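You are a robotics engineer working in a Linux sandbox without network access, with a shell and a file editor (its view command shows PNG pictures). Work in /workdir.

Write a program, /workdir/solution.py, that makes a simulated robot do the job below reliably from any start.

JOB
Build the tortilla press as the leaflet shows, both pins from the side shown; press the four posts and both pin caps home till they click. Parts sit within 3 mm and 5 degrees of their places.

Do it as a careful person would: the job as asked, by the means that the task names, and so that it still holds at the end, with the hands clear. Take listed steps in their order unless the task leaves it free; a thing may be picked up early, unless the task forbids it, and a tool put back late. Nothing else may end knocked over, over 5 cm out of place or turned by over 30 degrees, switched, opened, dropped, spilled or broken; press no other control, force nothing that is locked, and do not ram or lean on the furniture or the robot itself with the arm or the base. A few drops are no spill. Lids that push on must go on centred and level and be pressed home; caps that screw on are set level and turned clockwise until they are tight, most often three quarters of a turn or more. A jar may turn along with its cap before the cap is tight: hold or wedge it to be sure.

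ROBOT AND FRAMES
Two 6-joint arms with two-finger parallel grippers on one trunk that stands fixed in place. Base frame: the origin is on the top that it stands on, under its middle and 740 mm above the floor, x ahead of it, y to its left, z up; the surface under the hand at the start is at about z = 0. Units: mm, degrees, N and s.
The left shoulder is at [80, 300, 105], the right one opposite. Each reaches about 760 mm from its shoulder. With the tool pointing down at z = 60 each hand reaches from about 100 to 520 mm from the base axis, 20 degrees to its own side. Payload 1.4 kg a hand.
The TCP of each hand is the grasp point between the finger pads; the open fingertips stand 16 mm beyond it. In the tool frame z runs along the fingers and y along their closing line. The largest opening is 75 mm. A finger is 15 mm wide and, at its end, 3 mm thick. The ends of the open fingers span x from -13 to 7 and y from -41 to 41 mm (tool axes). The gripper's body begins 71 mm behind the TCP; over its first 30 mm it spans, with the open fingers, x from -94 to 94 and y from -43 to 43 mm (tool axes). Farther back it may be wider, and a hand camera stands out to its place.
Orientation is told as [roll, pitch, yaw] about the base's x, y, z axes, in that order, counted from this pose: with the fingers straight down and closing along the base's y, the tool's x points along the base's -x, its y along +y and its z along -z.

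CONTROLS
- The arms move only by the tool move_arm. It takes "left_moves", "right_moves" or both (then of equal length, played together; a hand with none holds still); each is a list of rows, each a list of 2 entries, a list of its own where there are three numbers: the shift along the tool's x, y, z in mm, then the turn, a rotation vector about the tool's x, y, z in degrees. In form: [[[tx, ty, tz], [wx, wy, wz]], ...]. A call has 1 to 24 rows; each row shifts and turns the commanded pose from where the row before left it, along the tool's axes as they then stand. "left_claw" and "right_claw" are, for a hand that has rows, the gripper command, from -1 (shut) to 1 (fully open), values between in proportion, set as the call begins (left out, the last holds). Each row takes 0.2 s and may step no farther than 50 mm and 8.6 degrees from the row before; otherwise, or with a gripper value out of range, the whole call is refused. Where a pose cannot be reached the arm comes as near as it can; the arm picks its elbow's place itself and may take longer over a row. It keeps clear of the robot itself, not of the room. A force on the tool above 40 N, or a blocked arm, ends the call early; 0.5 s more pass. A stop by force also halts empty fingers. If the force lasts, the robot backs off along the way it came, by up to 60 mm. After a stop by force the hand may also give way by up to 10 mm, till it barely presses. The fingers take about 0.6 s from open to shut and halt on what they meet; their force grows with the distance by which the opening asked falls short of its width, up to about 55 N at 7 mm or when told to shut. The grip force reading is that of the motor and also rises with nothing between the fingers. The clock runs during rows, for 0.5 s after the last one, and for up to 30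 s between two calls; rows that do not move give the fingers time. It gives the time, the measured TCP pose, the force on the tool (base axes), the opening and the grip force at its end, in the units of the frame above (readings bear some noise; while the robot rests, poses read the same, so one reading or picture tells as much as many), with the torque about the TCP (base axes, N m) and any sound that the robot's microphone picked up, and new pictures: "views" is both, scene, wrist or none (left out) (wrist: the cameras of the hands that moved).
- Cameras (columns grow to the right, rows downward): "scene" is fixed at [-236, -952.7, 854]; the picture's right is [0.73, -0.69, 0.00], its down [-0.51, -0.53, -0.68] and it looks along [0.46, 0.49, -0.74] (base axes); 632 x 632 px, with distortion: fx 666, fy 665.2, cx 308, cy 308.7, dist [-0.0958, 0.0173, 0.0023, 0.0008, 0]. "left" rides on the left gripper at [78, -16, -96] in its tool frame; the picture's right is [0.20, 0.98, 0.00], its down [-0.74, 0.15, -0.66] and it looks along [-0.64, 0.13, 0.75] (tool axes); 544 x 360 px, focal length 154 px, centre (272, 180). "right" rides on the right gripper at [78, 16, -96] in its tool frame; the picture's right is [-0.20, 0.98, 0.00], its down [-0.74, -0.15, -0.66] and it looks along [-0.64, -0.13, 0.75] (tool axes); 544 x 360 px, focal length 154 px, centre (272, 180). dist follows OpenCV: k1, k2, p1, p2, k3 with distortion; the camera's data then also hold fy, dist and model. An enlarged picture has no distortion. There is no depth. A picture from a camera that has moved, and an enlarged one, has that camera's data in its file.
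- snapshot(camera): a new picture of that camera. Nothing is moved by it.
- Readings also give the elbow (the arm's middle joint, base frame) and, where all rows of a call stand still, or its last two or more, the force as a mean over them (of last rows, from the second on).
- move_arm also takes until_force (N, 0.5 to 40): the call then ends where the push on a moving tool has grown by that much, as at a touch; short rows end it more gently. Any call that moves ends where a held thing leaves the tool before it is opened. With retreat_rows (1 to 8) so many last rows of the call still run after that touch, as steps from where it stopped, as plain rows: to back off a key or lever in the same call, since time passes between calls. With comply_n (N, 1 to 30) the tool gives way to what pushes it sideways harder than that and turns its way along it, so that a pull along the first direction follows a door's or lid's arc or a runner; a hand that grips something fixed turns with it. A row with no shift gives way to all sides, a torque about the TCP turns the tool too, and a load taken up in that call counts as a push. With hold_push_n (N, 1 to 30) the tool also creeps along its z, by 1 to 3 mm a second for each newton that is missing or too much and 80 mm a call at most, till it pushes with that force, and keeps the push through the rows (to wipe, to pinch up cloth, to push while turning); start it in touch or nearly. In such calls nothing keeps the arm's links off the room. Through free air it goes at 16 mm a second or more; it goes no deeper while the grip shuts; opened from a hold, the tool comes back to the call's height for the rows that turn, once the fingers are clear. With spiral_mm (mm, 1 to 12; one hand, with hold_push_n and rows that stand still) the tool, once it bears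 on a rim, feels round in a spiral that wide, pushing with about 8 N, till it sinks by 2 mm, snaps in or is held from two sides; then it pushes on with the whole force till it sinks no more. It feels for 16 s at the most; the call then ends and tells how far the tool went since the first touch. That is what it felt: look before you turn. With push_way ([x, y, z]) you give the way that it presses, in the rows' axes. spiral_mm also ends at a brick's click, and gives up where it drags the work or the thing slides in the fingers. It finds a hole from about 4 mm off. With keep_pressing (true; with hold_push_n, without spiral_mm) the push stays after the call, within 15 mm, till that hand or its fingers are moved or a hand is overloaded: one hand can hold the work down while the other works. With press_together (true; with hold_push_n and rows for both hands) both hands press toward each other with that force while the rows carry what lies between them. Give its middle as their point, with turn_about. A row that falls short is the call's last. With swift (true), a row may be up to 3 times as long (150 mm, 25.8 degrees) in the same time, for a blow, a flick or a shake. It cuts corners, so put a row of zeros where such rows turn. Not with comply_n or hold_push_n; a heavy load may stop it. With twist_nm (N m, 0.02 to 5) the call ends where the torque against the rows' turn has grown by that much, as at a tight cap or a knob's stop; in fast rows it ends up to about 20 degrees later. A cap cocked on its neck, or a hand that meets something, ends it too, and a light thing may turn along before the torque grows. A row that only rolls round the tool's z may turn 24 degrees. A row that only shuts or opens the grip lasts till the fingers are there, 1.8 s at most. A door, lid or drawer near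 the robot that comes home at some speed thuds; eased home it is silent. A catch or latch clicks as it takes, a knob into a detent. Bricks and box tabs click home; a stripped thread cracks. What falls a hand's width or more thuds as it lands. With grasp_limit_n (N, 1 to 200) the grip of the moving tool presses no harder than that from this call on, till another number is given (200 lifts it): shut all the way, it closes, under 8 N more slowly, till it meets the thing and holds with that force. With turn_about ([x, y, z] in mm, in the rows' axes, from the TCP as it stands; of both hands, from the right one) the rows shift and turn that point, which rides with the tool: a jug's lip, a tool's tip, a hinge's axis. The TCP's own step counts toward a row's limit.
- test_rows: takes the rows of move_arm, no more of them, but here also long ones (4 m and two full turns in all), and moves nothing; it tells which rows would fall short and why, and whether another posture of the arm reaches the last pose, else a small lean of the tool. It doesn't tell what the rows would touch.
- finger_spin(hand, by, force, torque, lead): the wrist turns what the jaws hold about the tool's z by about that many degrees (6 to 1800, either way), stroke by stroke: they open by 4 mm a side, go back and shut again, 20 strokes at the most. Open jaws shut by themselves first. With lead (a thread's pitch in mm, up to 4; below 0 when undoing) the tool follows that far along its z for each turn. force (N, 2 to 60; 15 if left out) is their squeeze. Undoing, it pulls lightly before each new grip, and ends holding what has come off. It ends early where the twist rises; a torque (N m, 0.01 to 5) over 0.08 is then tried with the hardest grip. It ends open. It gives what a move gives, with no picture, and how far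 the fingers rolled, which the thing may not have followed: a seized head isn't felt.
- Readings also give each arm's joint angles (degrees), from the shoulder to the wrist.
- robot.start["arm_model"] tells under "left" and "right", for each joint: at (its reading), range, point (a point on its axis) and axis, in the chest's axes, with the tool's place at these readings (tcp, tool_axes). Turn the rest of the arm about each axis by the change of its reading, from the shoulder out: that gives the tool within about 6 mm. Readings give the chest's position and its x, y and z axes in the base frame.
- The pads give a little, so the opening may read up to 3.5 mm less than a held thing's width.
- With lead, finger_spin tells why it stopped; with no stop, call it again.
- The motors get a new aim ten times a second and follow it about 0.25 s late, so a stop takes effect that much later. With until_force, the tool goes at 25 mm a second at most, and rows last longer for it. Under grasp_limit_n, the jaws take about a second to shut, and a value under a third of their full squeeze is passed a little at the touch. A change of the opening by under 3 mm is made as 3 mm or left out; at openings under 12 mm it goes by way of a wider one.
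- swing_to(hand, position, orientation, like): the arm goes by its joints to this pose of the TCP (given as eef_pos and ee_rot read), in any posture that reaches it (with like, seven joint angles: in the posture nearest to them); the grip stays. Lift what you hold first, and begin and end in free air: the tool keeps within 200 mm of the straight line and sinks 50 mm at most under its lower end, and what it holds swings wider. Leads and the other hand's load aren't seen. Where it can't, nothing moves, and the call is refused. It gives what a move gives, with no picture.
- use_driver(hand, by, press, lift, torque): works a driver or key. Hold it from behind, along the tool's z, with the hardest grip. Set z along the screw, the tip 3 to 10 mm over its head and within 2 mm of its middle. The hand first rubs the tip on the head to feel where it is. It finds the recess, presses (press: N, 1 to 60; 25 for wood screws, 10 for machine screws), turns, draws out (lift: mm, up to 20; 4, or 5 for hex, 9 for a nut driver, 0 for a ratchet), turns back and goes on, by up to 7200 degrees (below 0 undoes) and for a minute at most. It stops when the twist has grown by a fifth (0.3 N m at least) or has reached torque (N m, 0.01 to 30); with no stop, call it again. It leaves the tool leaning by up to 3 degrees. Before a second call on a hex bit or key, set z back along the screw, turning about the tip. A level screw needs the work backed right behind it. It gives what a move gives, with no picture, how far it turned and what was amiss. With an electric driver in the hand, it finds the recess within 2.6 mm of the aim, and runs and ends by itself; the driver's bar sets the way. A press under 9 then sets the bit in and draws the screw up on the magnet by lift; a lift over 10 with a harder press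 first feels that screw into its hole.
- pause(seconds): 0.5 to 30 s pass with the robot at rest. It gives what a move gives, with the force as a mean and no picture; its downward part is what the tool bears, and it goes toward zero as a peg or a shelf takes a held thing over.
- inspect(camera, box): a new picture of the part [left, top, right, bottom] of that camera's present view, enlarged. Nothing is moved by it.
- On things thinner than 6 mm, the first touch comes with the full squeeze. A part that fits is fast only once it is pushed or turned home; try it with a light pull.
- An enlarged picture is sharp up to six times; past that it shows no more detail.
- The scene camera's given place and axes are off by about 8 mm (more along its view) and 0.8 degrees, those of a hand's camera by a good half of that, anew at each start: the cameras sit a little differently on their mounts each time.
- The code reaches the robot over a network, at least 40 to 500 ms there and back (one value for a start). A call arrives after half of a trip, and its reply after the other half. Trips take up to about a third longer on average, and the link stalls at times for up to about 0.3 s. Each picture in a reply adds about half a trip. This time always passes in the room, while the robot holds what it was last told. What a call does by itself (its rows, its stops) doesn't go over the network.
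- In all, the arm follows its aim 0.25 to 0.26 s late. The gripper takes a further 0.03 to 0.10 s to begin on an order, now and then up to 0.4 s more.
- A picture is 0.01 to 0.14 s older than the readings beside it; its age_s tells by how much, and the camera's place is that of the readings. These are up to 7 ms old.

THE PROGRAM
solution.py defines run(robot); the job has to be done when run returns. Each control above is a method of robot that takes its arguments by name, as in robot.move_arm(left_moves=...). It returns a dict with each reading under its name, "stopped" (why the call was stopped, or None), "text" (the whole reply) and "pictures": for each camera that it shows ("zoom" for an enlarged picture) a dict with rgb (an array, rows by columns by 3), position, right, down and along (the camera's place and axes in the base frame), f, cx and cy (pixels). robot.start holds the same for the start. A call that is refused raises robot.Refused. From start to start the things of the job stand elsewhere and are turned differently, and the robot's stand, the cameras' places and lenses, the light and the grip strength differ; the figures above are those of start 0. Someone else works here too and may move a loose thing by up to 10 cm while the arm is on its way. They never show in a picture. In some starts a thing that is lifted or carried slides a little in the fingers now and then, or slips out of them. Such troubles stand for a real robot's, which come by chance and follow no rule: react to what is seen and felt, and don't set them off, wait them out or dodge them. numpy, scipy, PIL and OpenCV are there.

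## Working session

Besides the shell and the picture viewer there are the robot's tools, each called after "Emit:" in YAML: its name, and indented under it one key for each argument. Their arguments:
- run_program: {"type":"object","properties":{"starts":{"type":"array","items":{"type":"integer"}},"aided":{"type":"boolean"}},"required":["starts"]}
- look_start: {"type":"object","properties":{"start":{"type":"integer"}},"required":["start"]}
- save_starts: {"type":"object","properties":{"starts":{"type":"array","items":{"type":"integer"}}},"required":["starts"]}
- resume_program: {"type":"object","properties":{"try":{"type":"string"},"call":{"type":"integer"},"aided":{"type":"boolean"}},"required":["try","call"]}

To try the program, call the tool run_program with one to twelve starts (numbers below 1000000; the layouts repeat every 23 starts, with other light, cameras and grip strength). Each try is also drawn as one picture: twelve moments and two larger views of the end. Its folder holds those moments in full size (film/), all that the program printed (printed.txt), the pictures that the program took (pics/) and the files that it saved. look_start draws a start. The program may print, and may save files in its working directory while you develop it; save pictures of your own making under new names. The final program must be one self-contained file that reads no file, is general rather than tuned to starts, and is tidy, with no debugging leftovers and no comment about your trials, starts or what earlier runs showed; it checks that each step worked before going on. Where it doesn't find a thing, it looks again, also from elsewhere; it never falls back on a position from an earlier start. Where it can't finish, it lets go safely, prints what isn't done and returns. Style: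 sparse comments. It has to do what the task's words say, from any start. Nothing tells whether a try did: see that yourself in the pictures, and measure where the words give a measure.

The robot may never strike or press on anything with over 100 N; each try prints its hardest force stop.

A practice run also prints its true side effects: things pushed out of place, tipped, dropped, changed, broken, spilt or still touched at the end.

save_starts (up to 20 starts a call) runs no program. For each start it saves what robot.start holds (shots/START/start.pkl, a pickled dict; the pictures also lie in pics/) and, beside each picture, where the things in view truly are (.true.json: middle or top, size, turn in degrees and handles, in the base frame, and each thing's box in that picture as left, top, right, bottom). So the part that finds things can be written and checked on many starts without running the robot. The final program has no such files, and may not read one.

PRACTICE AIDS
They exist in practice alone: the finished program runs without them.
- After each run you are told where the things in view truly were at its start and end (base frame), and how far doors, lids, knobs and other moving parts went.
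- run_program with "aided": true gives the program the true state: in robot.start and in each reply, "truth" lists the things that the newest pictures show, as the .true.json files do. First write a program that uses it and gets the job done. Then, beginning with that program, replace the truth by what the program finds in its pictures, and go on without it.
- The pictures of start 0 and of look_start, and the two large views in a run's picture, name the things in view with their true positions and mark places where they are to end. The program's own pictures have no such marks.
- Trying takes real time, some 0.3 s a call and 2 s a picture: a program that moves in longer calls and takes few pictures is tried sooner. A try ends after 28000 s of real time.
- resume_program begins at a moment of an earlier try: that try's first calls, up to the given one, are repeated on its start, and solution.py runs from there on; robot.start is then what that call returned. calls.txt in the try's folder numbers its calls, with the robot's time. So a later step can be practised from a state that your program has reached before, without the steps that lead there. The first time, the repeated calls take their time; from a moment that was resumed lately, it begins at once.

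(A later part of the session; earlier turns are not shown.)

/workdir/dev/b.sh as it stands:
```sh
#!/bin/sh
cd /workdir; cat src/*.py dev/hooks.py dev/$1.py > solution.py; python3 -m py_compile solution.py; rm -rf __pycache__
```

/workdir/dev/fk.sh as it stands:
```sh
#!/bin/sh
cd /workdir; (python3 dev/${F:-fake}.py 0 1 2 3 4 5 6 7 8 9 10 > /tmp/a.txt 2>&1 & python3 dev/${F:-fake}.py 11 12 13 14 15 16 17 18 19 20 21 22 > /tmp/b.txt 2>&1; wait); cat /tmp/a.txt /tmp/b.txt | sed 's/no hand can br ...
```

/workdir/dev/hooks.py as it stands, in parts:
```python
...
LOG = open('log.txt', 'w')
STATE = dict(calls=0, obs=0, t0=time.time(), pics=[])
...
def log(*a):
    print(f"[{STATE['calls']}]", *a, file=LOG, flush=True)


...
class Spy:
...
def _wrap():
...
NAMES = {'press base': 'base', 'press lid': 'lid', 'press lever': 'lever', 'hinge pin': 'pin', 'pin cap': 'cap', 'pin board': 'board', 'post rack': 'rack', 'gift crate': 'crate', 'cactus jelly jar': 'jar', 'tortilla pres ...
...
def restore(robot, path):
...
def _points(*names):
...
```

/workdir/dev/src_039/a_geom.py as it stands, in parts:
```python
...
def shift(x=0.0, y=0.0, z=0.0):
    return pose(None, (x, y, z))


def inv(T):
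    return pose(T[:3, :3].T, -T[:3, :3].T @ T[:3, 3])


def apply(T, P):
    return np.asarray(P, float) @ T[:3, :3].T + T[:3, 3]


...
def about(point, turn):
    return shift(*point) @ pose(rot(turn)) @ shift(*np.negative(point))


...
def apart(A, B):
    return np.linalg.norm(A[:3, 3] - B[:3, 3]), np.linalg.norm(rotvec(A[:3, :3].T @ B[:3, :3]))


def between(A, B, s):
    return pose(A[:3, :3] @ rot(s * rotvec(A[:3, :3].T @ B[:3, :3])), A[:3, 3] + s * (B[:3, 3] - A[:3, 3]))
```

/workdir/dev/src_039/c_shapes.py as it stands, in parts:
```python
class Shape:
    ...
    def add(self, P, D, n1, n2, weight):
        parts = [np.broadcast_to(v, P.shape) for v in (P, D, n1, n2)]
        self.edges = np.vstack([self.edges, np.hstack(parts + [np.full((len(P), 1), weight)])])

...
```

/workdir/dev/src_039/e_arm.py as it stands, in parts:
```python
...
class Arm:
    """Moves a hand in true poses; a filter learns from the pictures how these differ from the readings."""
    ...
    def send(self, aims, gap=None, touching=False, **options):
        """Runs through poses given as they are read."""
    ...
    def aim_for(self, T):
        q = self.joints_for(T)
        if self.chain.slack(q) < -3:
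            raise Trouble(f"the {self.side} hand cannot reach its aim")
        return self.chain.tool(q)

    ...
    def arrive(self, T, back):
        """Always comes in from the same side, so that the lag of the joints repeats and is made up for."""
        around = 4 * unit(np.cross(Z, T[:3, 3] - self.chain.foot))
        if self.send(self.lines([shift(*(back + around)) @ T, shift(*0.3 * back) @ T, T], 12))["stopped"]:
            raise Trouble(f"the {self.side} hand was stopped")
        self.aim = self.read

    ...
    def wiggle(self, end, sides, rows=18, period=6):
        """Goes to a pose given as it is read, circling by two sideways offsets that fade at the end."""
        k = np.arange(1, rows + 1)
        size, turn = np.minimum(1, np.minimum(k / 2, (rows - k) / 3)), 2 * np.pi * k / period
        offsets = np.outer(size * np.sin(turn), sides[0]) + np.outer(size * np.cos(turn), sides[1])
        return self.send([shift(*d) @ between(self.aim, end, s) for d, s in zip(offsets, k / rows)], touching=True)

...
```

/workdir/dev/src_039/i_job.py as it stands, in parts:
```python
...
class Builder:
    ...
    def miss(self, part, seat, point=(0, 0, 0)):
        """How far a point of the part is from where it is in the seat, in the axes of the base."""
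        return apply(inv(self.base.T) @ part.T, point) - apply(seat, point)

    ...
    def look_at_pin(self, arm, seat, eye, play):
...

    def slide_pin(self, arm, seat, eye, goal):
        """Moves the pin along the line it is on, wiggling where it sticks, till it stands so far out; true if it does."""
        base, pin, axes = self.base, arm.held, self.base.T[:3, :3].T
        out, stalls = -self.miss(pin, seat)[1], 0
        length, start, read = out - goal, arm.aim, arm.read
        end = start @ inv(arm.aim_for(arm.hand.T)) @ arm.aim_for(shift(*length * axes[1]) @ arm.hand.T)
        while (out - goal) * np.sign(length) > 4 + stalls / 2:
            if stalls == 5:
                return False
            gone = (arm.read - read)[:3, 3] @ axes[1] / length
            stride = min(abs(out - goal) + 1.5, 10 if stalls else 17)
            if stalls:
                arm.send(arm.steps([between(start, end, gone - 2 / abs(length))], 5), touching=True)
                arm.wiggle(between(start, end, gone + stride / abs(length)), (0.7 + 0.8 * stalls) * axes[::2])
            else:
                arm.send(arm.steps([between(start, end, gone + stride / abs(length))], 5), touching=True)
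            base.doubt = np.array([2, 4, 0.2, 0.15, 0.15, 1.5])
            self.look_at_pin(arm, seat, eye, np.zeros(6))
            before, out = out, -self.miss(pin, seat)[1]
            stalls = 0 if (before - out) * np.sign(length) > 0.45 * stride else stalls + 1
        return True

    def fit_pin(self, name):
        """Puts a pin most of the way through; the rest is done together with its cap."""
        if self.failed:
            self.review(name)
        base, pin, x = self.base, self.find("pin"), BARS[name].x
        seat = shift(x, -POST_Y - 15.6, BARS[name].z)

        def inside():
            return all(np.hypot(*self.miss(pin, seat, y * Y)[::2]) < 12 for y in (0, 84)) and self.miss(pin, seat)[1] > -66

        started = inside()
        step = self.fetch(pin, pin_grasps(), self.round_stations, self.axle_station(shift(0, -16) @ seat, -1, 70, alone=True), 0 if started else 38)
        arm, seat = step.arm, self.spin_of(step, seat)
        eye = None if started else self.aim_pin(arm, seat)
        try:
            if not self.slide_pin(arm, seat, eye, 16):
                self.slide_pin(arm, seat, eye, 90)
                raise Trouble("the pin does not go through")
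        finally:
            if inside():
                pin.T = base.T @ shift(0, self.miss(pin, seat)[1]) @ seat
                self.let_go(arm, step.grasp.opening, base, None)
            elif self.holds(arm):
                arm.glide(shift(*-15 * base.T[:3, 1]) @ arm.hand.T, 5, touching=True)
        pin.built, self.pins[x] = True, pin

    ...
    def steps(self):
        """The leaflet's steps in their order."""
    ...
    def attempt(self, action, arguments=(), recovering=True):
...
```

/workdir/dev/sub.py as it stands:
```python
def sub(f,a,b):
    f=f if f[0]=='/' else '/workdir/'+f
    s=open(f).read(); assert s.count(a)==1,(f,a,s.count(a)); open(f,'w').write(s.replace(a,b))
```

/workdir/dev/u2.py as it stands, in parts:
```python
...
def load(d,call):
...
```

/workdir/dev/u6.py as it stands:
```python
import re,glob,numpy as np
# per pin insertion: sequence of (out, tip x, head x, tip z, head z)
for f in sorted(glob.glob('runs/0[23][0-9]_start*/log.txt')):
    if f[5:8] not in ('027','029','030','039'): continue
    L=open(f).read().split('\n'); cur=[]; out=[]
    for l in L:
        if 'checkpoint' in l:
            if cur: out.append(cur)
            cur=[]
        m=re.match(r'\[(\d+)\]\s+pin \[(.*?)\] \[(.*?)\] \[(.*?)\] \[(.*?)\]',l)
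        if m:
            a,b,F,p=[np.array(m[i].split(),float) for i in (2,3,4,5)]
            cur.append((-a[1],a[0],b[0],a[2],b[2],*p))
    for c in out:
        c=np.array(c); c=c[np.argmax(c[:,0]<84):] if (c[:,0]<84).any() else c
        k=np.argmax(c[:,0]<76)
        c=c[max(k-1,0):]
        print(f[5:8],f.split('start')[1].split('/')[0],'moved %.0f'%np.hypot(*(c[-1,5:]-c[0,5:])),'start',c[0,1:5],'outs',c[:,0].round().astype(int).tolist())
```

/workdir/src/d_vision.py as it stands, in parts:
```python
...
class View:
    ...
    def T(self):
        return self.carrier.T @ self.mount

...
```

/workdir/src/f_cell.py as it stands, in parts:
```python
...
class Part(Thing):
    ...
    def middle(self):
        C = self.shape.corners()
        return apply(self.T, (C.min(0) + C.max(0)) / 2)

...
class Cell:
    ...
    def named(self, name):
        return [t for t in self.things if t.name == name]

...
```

```bash
cd /workdir; python3 dev/u6.py | cut -c1-150 | sed 's/  */ /g' | awk '{print}' | tail -75 | cut -c1-110 | paste - - | cut -c1-200 | head -40
```

```text
027 68 moved 1 start [-1.1 -0.8 0.8 0.2] outs [82, 66, 48, 31, 14]	027 68 moved 1 start [0.1 0.1 0.2 0. ] outs [82, 65, 47, 30, 14]
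029 60 moved 0 start [ 0. -0.1 -0.4 -0.3] outs [81, 64, 44, 25, 14]	029 60 moved 0 start [ 0.2 -0. -0.5 -0.9] outs [83, 72, 54, 37, 20]
029 67 moved 1 start [-0.1 -0.1 0.2 0.1] outs [81, 66, 50, 33, 15]	029 67 moved 1 start [ 0.3 -0. 0.8 0.4] outs [82, 63, 45, 27, 12]
029 71 moved 1 start [ 0.9 2.5 0.3 -1. ] outs [77, 74, 65, 51, 36, 24, 18]	029 71 moved 2 start [-0.5 -0. 0.6 -0.2] outs [82, 63, 45, 27, 13]
029 72 moved 0 start [0.6 0.8 0. 0.3] outs [81, 63, 47, 31, 18]	029 72 moved 0 start [-0. -0. -0.2 -0.3] outs [82, 64, 46, 29, 17]
029 73 moved 1 start [-0.3 -0.2 -0.6 -1.1] outs [83, 65, 46, 30, 15]	029 73 moved 0 start [-0.8 -0.6 0.9 0.7] outs [81, 64, 47, 33, 18]
029 74 moved 0 start [ 0.4 0.7 -0.4 -0.2] outs [81, 63, 45, 27, 13]	029 74 moved 1 start [-0.3 -0.1 -0.3 -0.1] outs [81, 65, 47, 29, 15]
029 76 moved 1 start [-0.3 -1.2 0. 0.5] outs [81, 72, 58, 43, 29, 22, 20, 19]	029 76 moved 2 start [-1.4 -0.4 -0.5 -4.5] outs [77, 68, 55, 41, 28, 25, 25, 24, 23, 20, 21, 21, 22, 21, 22]
029 76 moved 0 start [-1.1 1.1 0.1 -0.5] outs [17]	029 77 moved 1 start [ 0.8 0.9 -0.3 -0.4] outs [83, 66, 50, 32, 16]
029 77 moved 1 start [-1. -0.5 0.5 0.3] outs [82, 64, 46, 26, 13]	029 79 moved 0 start [0.6 0.6 0.4 0.4] outs [82, 64, 46, 27, 14]
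029 79 moved 0 start [0.4 0.3 0.5 0.1] outs [80, 63, 47, 30, 15]	029 80 moved 1 start [1.2 1.1 0.9 0.1] outs [80, 65, 49, 33, 18]
029 80 moved 1 start [-0.3 -0.1 -0.4 -0.9] outs [80, 63, 46, 29, 16]	029 82 moved 1 start [ 0.3 0.8 -0.9 -0.5] outs [82, 65, 48, 32, 15]
029 82 moved 1 start [ 0.3 0.6 -0.4 -0.9] outs [82, 68, 52, 35, 20, 17]	029 84 moved 1 start [-0.8 -0.6 -0.9 -0.4] outs [80, 65, 49, 32, 16]
029 84 moved 1 start [0.1 0. 0.8 1.3] outs [81, 64, 47, 31, 15]	030 101 moved 3 start [-0.7 0. 1. -0.9] outs [81, 69, 52, 41, 28, 18]
030 104 moved 1 start [0.4 0.9 1.4 1.1] outs [82, 65, 50, 34, 19]	030 104 moved 1 start [ 0.6 0.4 -0.5 -0.4] outs [81, 72, 59, 46, 32, 18]
030 108 moved 1 start [-0.6 -0.3 0.7 0.4] outs [81, 65, 48, 33, 18]	030 108 moved 1 start [-0.9 -0.7 0.4 0.4] outs [81, 61, 44, 27, 14]
030 109 moved 1 start [-1.6 -0.5 -0.8 -0.9] outs [82, 65, 48, 32, 23, 18]	030 109 moved 1 start [0.3 0.4 0.4 0. ] outs [67, 47, 29, 14]
030 110 moved 1 start [-0.1 -0.5 -0.6 -0.9] outs [81, 63, 45, 26, 10]	030 110 moved 2 start [-1. -0.5 -0.2 -0.5] outs [83, 65, 45, 26, 9]
030 111 moved 1 start [ 0.2 0.1 -1. -1. ] outs [81, 64, 48, 30, 16]	030 111 moved 1 start [-0.5 -0.6 -0.4 -0.6] outs [82, 65, 49, 33, 18]
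030 112 moved 0 start [ 0.3 0.1 -0.6 -0.8] outs [81, 65, 48, 30, 14]	030 112 moved 1 start [-1.3 -1. 0.6 -0.6] outs [81, 72, 55, 38, 24, 18]
030 113 moved 1 start [ 0.1 -0.2 1.1 1.1] outs [83, 65, 48, 31, 14]	030 113 moved 2 start [-0.4 -0.5 -0.3 -0.7] outs [81, 65, 47, 27, 14]
030 114 moved 1 start [-0.8 -0.5 0.2 -0.6] outs [82, 65, 47, 30, 13]	030 114 moved 1 start [-0. 0.1 -0.3 -0.9] outs [82, 66, 50, 31, 14]
030 92 moved 1 start [-1.1 -1.2 1.2 1.1] outs [82, 66, 49, 32, 16]	030 92 moved 1 start [ 0.4 -0.2 0.9 0.1] outs [82, 66, 49, 33, 16]
030 93 moved 0 start [-0.5 0.4 -0.9 -1. ] outs [80, 63, 45, 27, 16]	030 93 moved 0 start [ 0.6 1.2 -2.1 -3.8] outs [80, 72, 58, 42, 25, 16]
030 98 moved 1 start [-0.2 -0.4 -1.3 -0.8] outs [82, 64, 47, 29, 14]	030 98 moved 0 start [ 0.3 0.5 -0.1 -0. ] outs [80, 64, 49, 35, 19]
039 115 moved 0 start [-0.3 -1. 0.5 0.9] outs [84, 73, 55, 37, 20, 12]	039 115 moved 0 start [ 1.1 0.8 0.2 -0. ] outs [83, 66, 48, 29, 15]
039 116 moved 0 start [-0.4 -0.3 -0.8 1. ] outs [80, 66, 51, 36, 20]	039 116 moved 1 start [-0.5 -0.1 -0.3 -1.1] outs [84, 65, 48, 31, 20]
039 120 moved 0 start [ 0.1 -0.3 -0.3 -0.6] outs [82, 64, 47, 30, 15]	039 120 moved 0 start [-0.7 -0.3 -0.1 -1. ] outs [83, 64, 45, 26, 13]
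039 121 moved 1 start [-0.5 -0.2 -0.3 -0.4] outs [81, 64, 48, 31, 14]	039 121 moved 1 start [ 0.9 0.9 -0.1 0.5] outs [81, 72, 61, 48, 34, 20, 18]
039 124 moved 1 start [-0.3 0.3 0.1 -0.6] outs [82, 64, 47, 29, 15]	039 124 moved 1 start [1.3 1.2 0.1 0.2] outs [80, 63, 46, 28, 16]
039 127 moved 12 start [1.6 0.7 1. 0.9] outs [80, 67, 52, 39, 30, 27, 28, 28, 28, 28, 28, 31, 31, 34, 33]	039 127 moved 2 start [-2.5 2.2 1.4 -1.3] outs [26, 26, 25, 25, 25, 26, 26, 26, 26, 27]
039 127 moved 2 start [-2.3 2.2 0.6 -3. ] outs [25, 25, 24, 24, 24, 24, 25, 25, 26, 26]	039 127 moved 0 start [-0.3 1.8 -0.7 -2.7] outs [21, 18]
039 127 moved 1 start [0.9 0.9 0.1 0.1] outs [82, 68, 55, 41, 26, 17]	039 129 moved 1 start [ 0.1 0.5 -0.2 0.1] outs [81, 63, 46, 29, 14]
039 129 moved 1 start [-0.7 -0.4 1. 0.4] outs [82, 67, 49, 30, 14]	039 130 moved 0 start [ 0.6 1. -0.8 1.6] outs [83, 66, 48, 31, 16]
039 130 moved 1 start [-0.7 -0.8 0.3 0.1] outs [82, 64, 46, 29, 13]	039 132 moved 1 start [ 0.4 0.8 -0.3 -0.2] outs [81, 70, 56, 42, 27, 18]
039 132 moved 1 start [-0.6 -0.1 0.2 -1. ] outs [82, 66, 50, 34, 18]	039 136 moved 1 start [-0.5 -0.7 0.2 -0.6] outs [81, 64, 46, 29, 14]
039 136 moved 2 start [ 0.4 0.7 -0.3 -0.3] outs [81, 66, 49, 31, 15]	039 137 moved 0 start [-1.1 -1.2 -1.1 -0.1] outs [81, 65, 47, 30, 15]
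039 137 moved 1 start [0.1 0.3 1. 1.2] outs [80, 64, 47, 30, 14]	
```

```bash
cd /workdir; python3 - <<'E'
exec(open('dev/sub.py').read())
s=open('src/i_job.py').read()
a=s.index('    def slide_pin('); b=s.index('    def fit_pin(')
new='''    def slide_pin(self, arm, seat, eye, goal):
        """Moves the pin along the line it is on till it stands so far out; true if it does. Where it sticks, it is lined up anew and wiggled."""
        base, pin = self.base, arm.held

        def at(out):
            return arm.aim_for(base.T @ shift(0, -out) @ seat @ inv(arm.grip))

        out, stalls = -self.miss(pin, seat)[1], 0
        length, start, read = out - goal, arm.aim, arm.read
        end = start @ inv(arm.aim_for(arm.hand.T)) @ arm.aim_for(shift(*length * base.T[:3, 1]) @ arm.hand.T)
        while (out - goal) * np.sign(length) > 4 + stalls / 2:
            if stalls == 5:
                return False
            stride, hole = min(abs(out - goal) + 1.5, 10 if stalls else 17), base.T @ seat
            if stalls:
                length, start, end, read = out - goal, at(out), at(goal), arm.read
                arm.send(arm.steps([between(start, end, -3 / abs(length))], 5), touching=True)
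                arm.wiggle(between(start, end, stride / abs(length)), (0.7 + 0.8 * stalls) * base.T[:3, :3].T[::2])
            else:
                gone = (arm.read - read)[:3, 3] @ base.T[:3, 1] / length
                arm.send(arm.steps([between(start, end, gone + stride / abs(length))], 5), touching=True)
            base.doubt = np.array([2, 4, 0.2, 0.15, 0.15, 1.5])
            self.look_at_pin(arm, seat, eye, np.zeros(6))
            before, out = out, -self.miss(pin, seat)[1]
            dragged = apart(hole, base.T @ seat)[0]
            stalls = 0 if (before - out) * np.sign(length) - 2 * max(dragged - 1, 0) > 0.45 * stride else stalls + 1
        return True

'''
open('src/i_job.py','w').write(s[:a]+new+s[b:])
E
sed -n '/^def between/,/^def /p' src/a_geom.py; ls runs/039_start127/ | head -30; cat dev/r101.py
```

```text
def between(A, B, s):
    return pose(A[:3, :3] @ rot(s * rotvec(A[:3, :3].T @ B[:3, :3])), A[:3, 3] + s * (B[:3, 3] - A[:3, 3]))
calls.txt
cp_0043_fit_post.pkl
cp_0085_fit_post.pkl
cp_0127_fit_post.pkl
cp_0195_fit_post.pkl
cp_0258_lay.pkl
cp_0292_fit_pin.pkl
cp_0385_fit_pin.pkl
cp_0385_review.pkl
cp_0390_lay.pkl
cp_0457_fit_pin.pkl
cp_0457_review.pkl
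cp_0462_lay.pkl
cp_0526_fit_pin.pkl
cp_0526_review.pkl
cp_0531_lay.pkl
cp_0547_fit_cap.pkl
cp_0619_review.pkl
cp_0629_lay.pkl
cp_0664_fit_pin.pkl
cp_0710_fit_cap.pkl
cp_0801_review.pkl
cp_0811_lay.pkl
film
film.png
log.txt
obs
pics
printed.txt
solution.py
def run(robot):
    for cam, box in (('scene', [220, 200, 400, 380]), ('right', [180, 100, 360, 220]), ('left', [130, 60, 410, 250])):
        robot.inspect(camera=cam, box=box)
    robot.snapshot(camera='right')
```

```bash
cd /workdir; sed -n 288,295p runs/039_start127/calls.txt | cut -c1-160; cat > dev/r127.py <<'E'
def run(robot):
    _wrap()
    b, name = restore(robot, '039_start127/cp_0292_fit_pin.pkl')
    print(b.attempt(b.fit_pin, (name,)))
E
sh dev/b.sh r127
```

```text
288 374.8 s inspect
289 376.4 s move_arm
290 378.0 s move_arm
291 378.1 s inspect
292 378.5 s inspect
293 379.2 s test_rows
294 382.4 s move_arm
295 382.5 s inspect
```

Emit:
resume_program:
  try: "039_start127"
  call: 292

```text
start 127: the program ran to its end; ended at 428 s after 52 calls; force stops 0; side effects: none; picture: runs/040_start127/film.png
truly, at the start (base frame, mm): press base middle [340.0, -330.0, 14.0], turned -90.0 degrees; press lid middle [219.0, -107.0, 21.0], turned -110.0 degrees; press lever middle [485.0, 0.0, 25.0], turned -23.0 degrees; hinge pin middle [323.0, -671.0, 22.0], turned 3.0 degrees; hinge pin middle [378.0, -668.0, 22.0], turned 3.0 degrees; short post middle [398.0, -541.0, 8.0], turned 22.0 degrees; short post middle [372.0, -467.0, 8.0], turned -83.0 degrees; tall post middle [119.0, -603.0, 8.0], turned 111.0 degrees; tall post middle [130.0, -427.0, 8.0], turned 103.0 degrees; pin cap middle [428.0, -627.0, 17.0], turned -177.0 degrees; pin cap middle [431.0, -687.0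, 17.0], turned -177.0 degrees; gift crate middle [347.0, 265.0, 20.0], turned -90.0 degrees; cactus jelly jar middle [320.0, 95.0, 41.0], turned -90.0 degrees; post rack middle [255.0, -495.0, 10.0], turned -90.0 degrees; cactus jelly jar middle [210.0, 95.0, 41.0], turned -90.0 degrees; pin board middle [377.0, -664.0, 11.0], turned -87.0 degrees
truly, at the end (base frame, mm): press base middle [340.0, -330.0, 14.0], turned -90.0 degrees; press lid middle [352.0, -331.0, 48.0], turned -90.0 degrees; press lever middle [485.0, 0.0, 25.0], turned -23.0 degrees; hinge pin middle [323.0, -671.0, 22.0], turned 3.0 degrees; hinge pin middle [440.0, -347.0, 57.0], turned -1.0 degrees; short post middle [440.0, -354.0, 42.0], turned -90.0 degrees; short post middle [440.0, -307.0, 42.0], turned -90.0 degrees; tall post middle [236.0, -354.0, 54.0], turned 91.0 degrees; tall post middle [236.0, -307.0, 54.0], turned 91.0 degrees; pin cap middle [428.0, -627.0, 17.0], turned -177.0 degrees; pin cap middle [431.0, -687.0, 17.0], turned -177.0 degrees; tortilla press leaflet middle [598.0, -361.0, 133.0], turned -88.0 degrees; post rack middle [255.0, -495.0, 10.0], turned -90.0 degrees; pin board middle [377.0, -664.0, 11.0], turned -87.0 degrees; cactus jelly jar middle [320.0, 95.0, 41.0], turned -90.0 degrees; cactus jelly jar middle [210.0, 95.0, 41.0], turned -90.0 degrees
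True
```

```bash
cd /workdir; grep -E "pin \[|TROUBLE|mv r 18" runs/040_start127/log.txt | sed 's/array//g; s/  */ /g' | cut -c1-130
```

```text
[311] pin [ -0.9 -93.9 38.7] [ -0.3 -93.9 39.4] [ 3. -2.1 -0.8] [ 333.56 -331.36]
[315] pin [ -1.1 -83.4 -1.5] [ -1.4 -83.5 -4.2] [ 3.8 -2.1 0.3] [ 334.14 -331.22]
[318] pin [ 0.8 -81.6 1.1] [ 0.6 -81.7 2. ] [ 4.3 -2.5 0.3] [ 334.18 -331.22]
[321] pin [ 1. -79.3 0.8] [ 0.8 -79.3 1.9] [ 2.2 -1.1 -0.3] [ 334.09 -331.21]
[324] pin [ -1.8 -82.1 -1. ] [ -2. -82.1 -2.9] [ 4.7 -2.2 0.2] [ 334.3 -331.33]
[327] pin [ 0.1 -81.3 0.6] [ 0.5 -81.3 1.7] [ 4.6 -2.3 -0.8] [ 334.39 -331.24]
[330] pin [ -0. -68. -0.3] [ 0.5 -68. 0.7] [ 1.9 -0.6 -2. ] [ 334.25 -329.41]
[333] pin [ -0. -52.6 -0.6] [ 0.2 -52.7 0.7] [ 4.3 -2. -1.5] [ 333.95 -329.59]
[336] pin [ 0.1 -36.4 -1. ] [ 0.4 -36.4 0.5] [ 4.6 -0.9 0.7] [ 333.89 -329.29]
[339] pin [ 0.1 -21.3 -0.2] [ 0.4 -21.3 1.1] [ 1.9 -1.7 -1.2] [ 333.97 -329.54]
[342] pin [ 0.2 -16.6 -0.2] [ 0.3 -16.6 0.9] [ 0. -2. -3.5] [ 333.92 -329.1 ]
```

```bash
cd /workdir; cat > dev/r127.py <<'E'
def run(robot):
    _wrap()
    b, name = restore(robot, '039_start127/cp_0292_fit_pin.pkl')
    aim = Builder.aim_pin
    def aim2(self, arm, seat):
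        eye = aim(self, arm, seat)
        if not STATE.get('done'):
            STATE['done'] = 1
            arm.arrive(self.base.T @ shift(0, -81) @ about(apply(seat, 84 * Y), 3.0 * Z) @ seat @ inv(arm.grip), -12 * self.base.T[:3, 1])
            self.look_at_pin(arm, seat, eye, np.zeros(6))
        return eye
    Builder.aim_pin = aim2
    print(b.attempt(b.fit_pin, (name,)))
E
sh dev/b.sh r127
```

```text
(no output)
```

Emit:
resume_program:
  try: "039_start127"
  call: 292

```text
start 127: the program ran to its end; ended at 432 s after 53 calls; force stops 0; side effects: none; picture: runs/041_start127/film.png
truly, at the start (base frame, mm): press base middle [340.0, -330.0, 14.0], turned -90.0 degrees; press lid middle [219.0, -107.0, 21.0], turned -110.0 degrees; press lever middle [485.0, 0.0, 25.0], turned -23.0 degrees; hinge pin middle [323.0, -671.0, 22.0], turned 3.0 degrees; hinge pin middle [378.0, -668.0, 22.0], turned 3.0 degrees; short post middle [398.0, -541.0, 8.0], turned 22.0 degrees; short post middle [372.0, -467.0, 8.0], turned -83.0 degrees; tall post middle [119.0, -603.0, 8.0], turned 111.0 degrees; tall post middle [130.0, -427.0, 8.0], turned 103.0 degrees; pin cap middle [428.0, -627.0, 17.0], turned -177.0 degrees; pin cap middle [431.0, -687.0, 17.0], turned -177.0 degrees; gift crate middle [347.0, 265.0, 20.0], turned -90.0 degrees; cactus jelly jar middle [320.0, 95.0, 41.0], turned -90.0 degrees; post rack middle [255.0, -495.0, 10.0], turned -90.0 degrees; cactus jelly jar middle [210.0, 95.0, 41.0], turned -90.0 degrees; pin board middle [377.0, -664.0, 11.0], turned -87.0 degrees
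truly, at the end (base frame, mm): press base middle [341.0, -328.0, 14.0], turned -89.0 degrees; press lid middle [353.0, -328.0, 48.0], turned -89.0 degrees; press lever middle [485.0, 0.0, 25.0], turned -23.0 degrees; hinge pin middle [322.0, -671.0, 22.0], turned 3.0 degrees; hinge pin middle [441.0, -343.0, 57.0], turned 0.0 degrees; short post middle [441.0, -351.0, 42.0], turned -89.0 degrees; short post middle [440.0, -303.0, 42.0], turned -89.0 degrees; tall post middle [237.0, -354.0, 54.0], turned 92.0 degrees; tall post middle [236.0, -306.0, 54.0], turned 92.0 degrees; pin cap middle [428.0, -627.0, 17.0], turned -177.0 degrees; pin cap middle [431.0, -687.0, 17.0], turned -177.0 degrees; tortilla press leaflet middle [598.0, -361.0, 133.0], turned -88.0 degrees; post rack middle [255.0, -495.0, 10.0], turned -90.0 degrees; pin board middle [376.0, -664.0, 11.0], turned -87.0 degrees; cactus jelly jar middle [320.0, 95.0, 41.0], turned -90.0 degrees; cactus jelly jar middle [210.0, 95.0, 41.0], turned -90.0 degrees
True
```

```bash
cd /workdir; grep -E "pin \[|TROUBLE|mv r 18" runs/041_start127/log.txt | sed 's/array//g; s/  */ /g' | cut -c1-130
```

```text
[311] pin [ -0.7 -95.2 38.1] [ 0.5 -95.2 38.6] [ 2.9 -1.6 0.3] [ 333.61 -331.43]
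[315] pin [ -3.4 -80.9 -0.2] [ -6.1 -80.9 -0.8] [ 4. -2.5 0.4] [ 333.78 -331.45]
[318] pin [ 2.3 -81.6 0.6] [ 4.3 -81.6 0.2] [ 3.4 -2.2 1.1] [ 334.05 -331.38]
[321] pin [ -0.7 -80.3 1.4] [ -0.1 -80.3 0.9] [ 1.4 -0.8 -1.4] [ 334.14 -331.46]
[324] pin [ 2.8 -82.5 -0.2] [ -1.2 -82.6 -0.1] [ 5.1 -2.3 0.1] [ 333.88 -331.37]
[327] pin [ 3.6 -65.2 -0.7] [ -0.7 -65.3 0.6] [ 4.2 -1.8 -1. ] [ 333.74 -330.27]
[330] pin [ 3.3 -48.2 -0.3] [ -1.1 -48.4 1. ] [ 5.4 -1.6 0. ] [ 333.56 -329.7 ]
[333] pin [ 2.8 -35.2 -0.8] [ -1.3 -35.3 -0.6] [-1. -1.8 -2.2] [ 333.79 -329.02]
[336] pin [ 2.1 -26.3 -0.4] [ -1.3 -26.3 -2. ] [ 1.6 -4.3 -1.4] [ 333.88 -328.17]
[339] pin [ 1.4 -24.4 0.4] [ -0.4 -24.4 -1.7] [-1.8 -2.1 -2.8] [ 334.19 -327. ]
[341] mv r 18 t 428.6 [446.0, -383.6, 68.2] F [0.8, -1.4, -1.8] gap 16.6 
[343] pin [ 1. -15.5 0.2] [ 0.2 -15.5 -0.2] [ 0.8 -1.4 -1.8] [ 334.57 -327.29]
```

```bash
cd /workdir; cat > dev/st.py <<'E'
_run = run
DROPS = [('tall post', 4), ('tall post', 4), (('lid', 'lever', 'lever'), 1), (('pin', 'cap'), 2)]
def run(robot):
    _wrap(); _points('fit_post', 'lay', 'review', 'fit_pin', 'fit_cap')
    rng = np.random.default_rng(int(1000 * np.abs(robot.start['left_force'] + robot.start['right_eef_pos']).sum()))
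    plan, lifts = {}, {}
    for name, among in DROPS:
        name = name if isinstance(name, str) else name[rng.integers(len(name))]
        plan.setdefault(name, set()).add(int(rng.integers(among)))
    log('drop plan', plan)
    follow, pick, find = Arm.follow, Builder.pick, Builder.recover

    def pick2(self, part, step, lift):
        ok = pick(self, part, step, lift)
        if ok and lift:
            k = lifts[part.name] = lifts.get(part.name, -1) + 1
            STATE['armed'] = k in plan.get(part.name, ())
        return ok

    def follow2(self, path, gap=None):
        if not (self.held and STATE.pop('armed', None)):
            return follow(self, path, gap)
        send = self.send
        def cut(aims, gap=None, **o):
            k = int(rng.integers(0, min(7, len(aims))))
            if k: send(aims[:k], gap)
            log('DROP', self.held.name, 'row', k, 'of', len(aims), self.held.middle().round())
            send([self.aim] * 3, min(self.gap + 14, 75), touching=True)
            reply = send([self.aim] * 3, 0, touching=True)
            self.aim = self.read; STATE['dropped'] = self.held.name
            return dict(reply, stopped='left the tool')
        self.send = cut
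        try: return follow(self, path, gap)
        finally: del self.send

    def recover2(self, trouble):
        find(self, trouble)
        name = STATE.get('dropped')
        if name:
            log('FOUND', [(t.middle().round().tolist(), t.floor) for t in self.cell.named(name) if not t.built], 'TRUE', [(np.round(t['centre']).tolist(), round(t['yaw']), round(t['tilt'])) for t in STATE.get('truth', []) if NAMES.get(t['name'], t['name']) == name])

    Arm.follow, Builder.pick, Builder.recover = follow2, pick2, recover2
    try: _run(Spy(robot))
    except Exception: traceback.print_exc(file=sys.stdout); traceback.print_exc(file=LOG)
    log('END', f"{time.time() - STATE['t0']:.0f}s", f'cpu {time.process_time():.0f}s', 'MB', __import__('resource').getrusage(0).ru_maxrss // 1024)
E
sh dev/b.sh st; df -h /workdir | tail -1; du -sh runs; python3 - <<'E'
import pickle
s=pickle.load(open('/workdir/shots/3/start.pkl','rb')); print(type(s['left_force']), type(s['right_eef_pos']))
E
(time sh dev/fk.sh) 2>&1 | tail -30 | cut -c1-160
```

```text
/dev/vda        252G  9.0G   73G  12% /
7.5G	runs
<class 'list'> <class 'list'>
0 [ 289. -369.] [55, -115] 24s lid 7 r-5>-5 | pin 14 r-16>-7 | cap 7 r-14>-14 bl-61 | lever 7 r-5>-5 | pin 14 r-16>-5 | cap 12 r-15>-15 bl-55
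1 [345. -28.] [130, -55] 26s lid 16 l0>0,r-20>-20 | pin 9 r15>5 | cap 9 r-43>-43 bl-40 | lever 16 l0>0,l-20>-20 | pin 11 r16>5 | cap 8 r18>18 bl-40
2 [ 346. -217.] [55, -55] 19s lid 7 r-5>-5 | pin 12 r21>16 | cap 7 r-14>-14 bl-46 | lever 8 r-15>-15 | pin 12 r21>18 | cap 7 r-11>-11 bl-40
3 [345.  71.] [55, -70] 22s lid 14 l0>0,l-10>-10 | pin 8 r-15>-18 | cap 9 r-48>-48 bl-40 | lever 7 l-10>-10 | pin 8 r-10>-10 | cap 8 r27>27 bl-40
4 [340.  70.] [55, -115] 18s lid 7 l-10>-10 | pin 8 r-15>-18 | cap 9 r-48>-48 bl-40 | lever 7 l-10>-10 | pin 8 r-10>-10 | cap 9 r-42>-42 bl-40
5 [359.  68.] [55, -55] 25s lid 15 l0>0,l-10>-10 | pin 8 r-20>-22 | cap 9 r-50>-50 bl-40 | lever 7 l-15>-15 | pin 8 r-10>-10 | cap 9 r-42>-42 bl-40
6 [ 358. -328.] [55, -55] 16s lid 7 r-5>-5 | pin 13 r15>10 | cap 7 r-14>-14 bl-61 | lever 7 r-5>-5 | pin 13 r15>5 | cap 7 r-11>-11 bl-48
7 [357.  23.] [55, -55] 24s lid 15 l0>0,l-15>-15 | pin 8 r-15>-18 | cap 9 r-50>-50 bl-40 | lever 8 l-15>-15 | pin 8 r-15>-15 | cap 9 r-42>-42 bl-40
8 [ 318. -221.] [55, -55] 16s lid 7 r-5>-5 | pin 12 r21>16 | cap 7 r-14>-14 bl-46 | lever 8 r-20>-20 | pin 12 r21>21 | cap 8 r11>11 bl-40
9 [343. -10.] [55, -55] 18s lid 11 l-15>-15 | pin 8 r15>10 | cap 9 r-43>-43 bl-40 | lever 8 l-20>-20 | pin 9 r15>0 | cap 8 r18>18 bl-40
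10 [340.  70.] [55, -55] 18s lid 7 l-10>-10 | pin 8 r-15>-18 | cap 9 r-48>-48 bl-40 | lever 7 l-10>-10 | pin 8 r-15>-15 | cap 9 r-42>-42 bl-40
11 [340.  70.] [55, -55] 21s lid 7 l-10>-10 | pin 8 r-15>-18 | cap 9 r-48>-48 bl-40 | lever 7 l-10>-10 | pin 8 r-10>-10 | cap 9 r-42>-42 bl-40
12 [ 340. -330.] [55, -130] 20s lid 7 r-5>-5 | pin 15 r-18>-11 | cap 7 r-14>-14 bl-58 | lever 9 r-25>-25 | pin 15 r-18>-10 | cap 7 r-14>-14 bl-47
13 [340.  70.] [55, -55] 20s lid 7 l-10>-10 | pin 8 r-15>-18 | cap 9 r-48>-48 bl-40 | lever 7 l-10>-10 | pin 8 r-10>-10 | cap 9 r-42>-42 bl-40
14 [297. -17.] [55, -55] 20s lid 8 l-15>-15 | pin 8 r15>5 | cap 9 r-42>-42 bl-40 | lever 15 l-10>-10,l-15>-15 | pin 9 r15>0 | cap 7 r14>14 bl-40
15 [ 340. -130.] [55, -55] 20s lid 7 r-10>-10 | pin 11 r25>20 | cap 9 r-42>-42 bl-40 | lever 13 r-35>-35 | pin 11 r25>22 | cap 7 r10>10 bl-40
16 [356.  81.] [130, -55] 23s lid 14 l0>0,l-10>-10 | pin 8 r-20>-22 | cap 9 r-50>-50 bl-40 | lever 7 l-10>-10 | pin 8 r-10>-10 | cap 9 r-43>-43 bl-40
17 [340.  20.] [55, -70] 17s lid 8 l-15>-15 | pin 8 r-10>-14 | cap 9 r-44>-44 bl-40 | lever 8 l-15>-15 | pin 8 r-5>-5 | cap 9 r22>22 bl-40
18 [ 337. -238.] [55, -55] 17s lid 7 r-5>-5 | pin 12 r21>16 | cap 7 r-14>-14 bl-46 | lever 9 r-20>-20 | pin 12 r21>21 | cap 7 r-11>-11 bl-40
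19 [340. -30.] [55, -55] 18s lid 8 l-20>-20 | pin 8 r15>5 | cap 9 r-42>-42 bl-40 | lever 10 l-20>-20 | pin 9 r15>0 | cap 8 r18>18 bl-40
20 [ 328. -121.] [55, -55] 17s lid 7 r-10>-10 | pin 10 r16>5 | cap 9 r-42>-42 bl-40 | lever 10 r-30>-30 | pin 11 r29>27 | cap 7 r10>10 bl-40
21 [300.  93.] [130, -55] 24s lid 14 l0>0,l-5>-5 | pin 15 r0>4,l-11>-15 | cap 7 l10>10 br-40 | lever 16 l-20>-20,l-5>-5 | pin 15 r0>4,l-11>-16 | cap 9 l-42>-42 
22 [334.  31.] [55, -55] 19s lid 15 l0>0,l-15>-15 | pin 8 r-15>-16 | cap 9 r-44>-44 bl-40 | lever 7 l-15>-15 | pin 8 r-10>-10 | cap 9 r36>36 bl-40

real	3m56.229s
user	7m27.587s
sys	0m13.042s
```

```bash
cd /workdir; sh dev/b.sh st; tail -5 solution.py | cut -c1-100
```

```text
    Arm.follow, Builder.pick, Builder.recover = follow2, pick2, recover2
    try: _run(Spy(robot))
    except Exception: traceback.print_exc(file=sys.stdout); traceback.print_exc(file=LOG)
    log('END', f"{time.time() - STATE['t0']:.0f}s", f'cpu {time.process_time():.0f}s', 'MB', __impor
```

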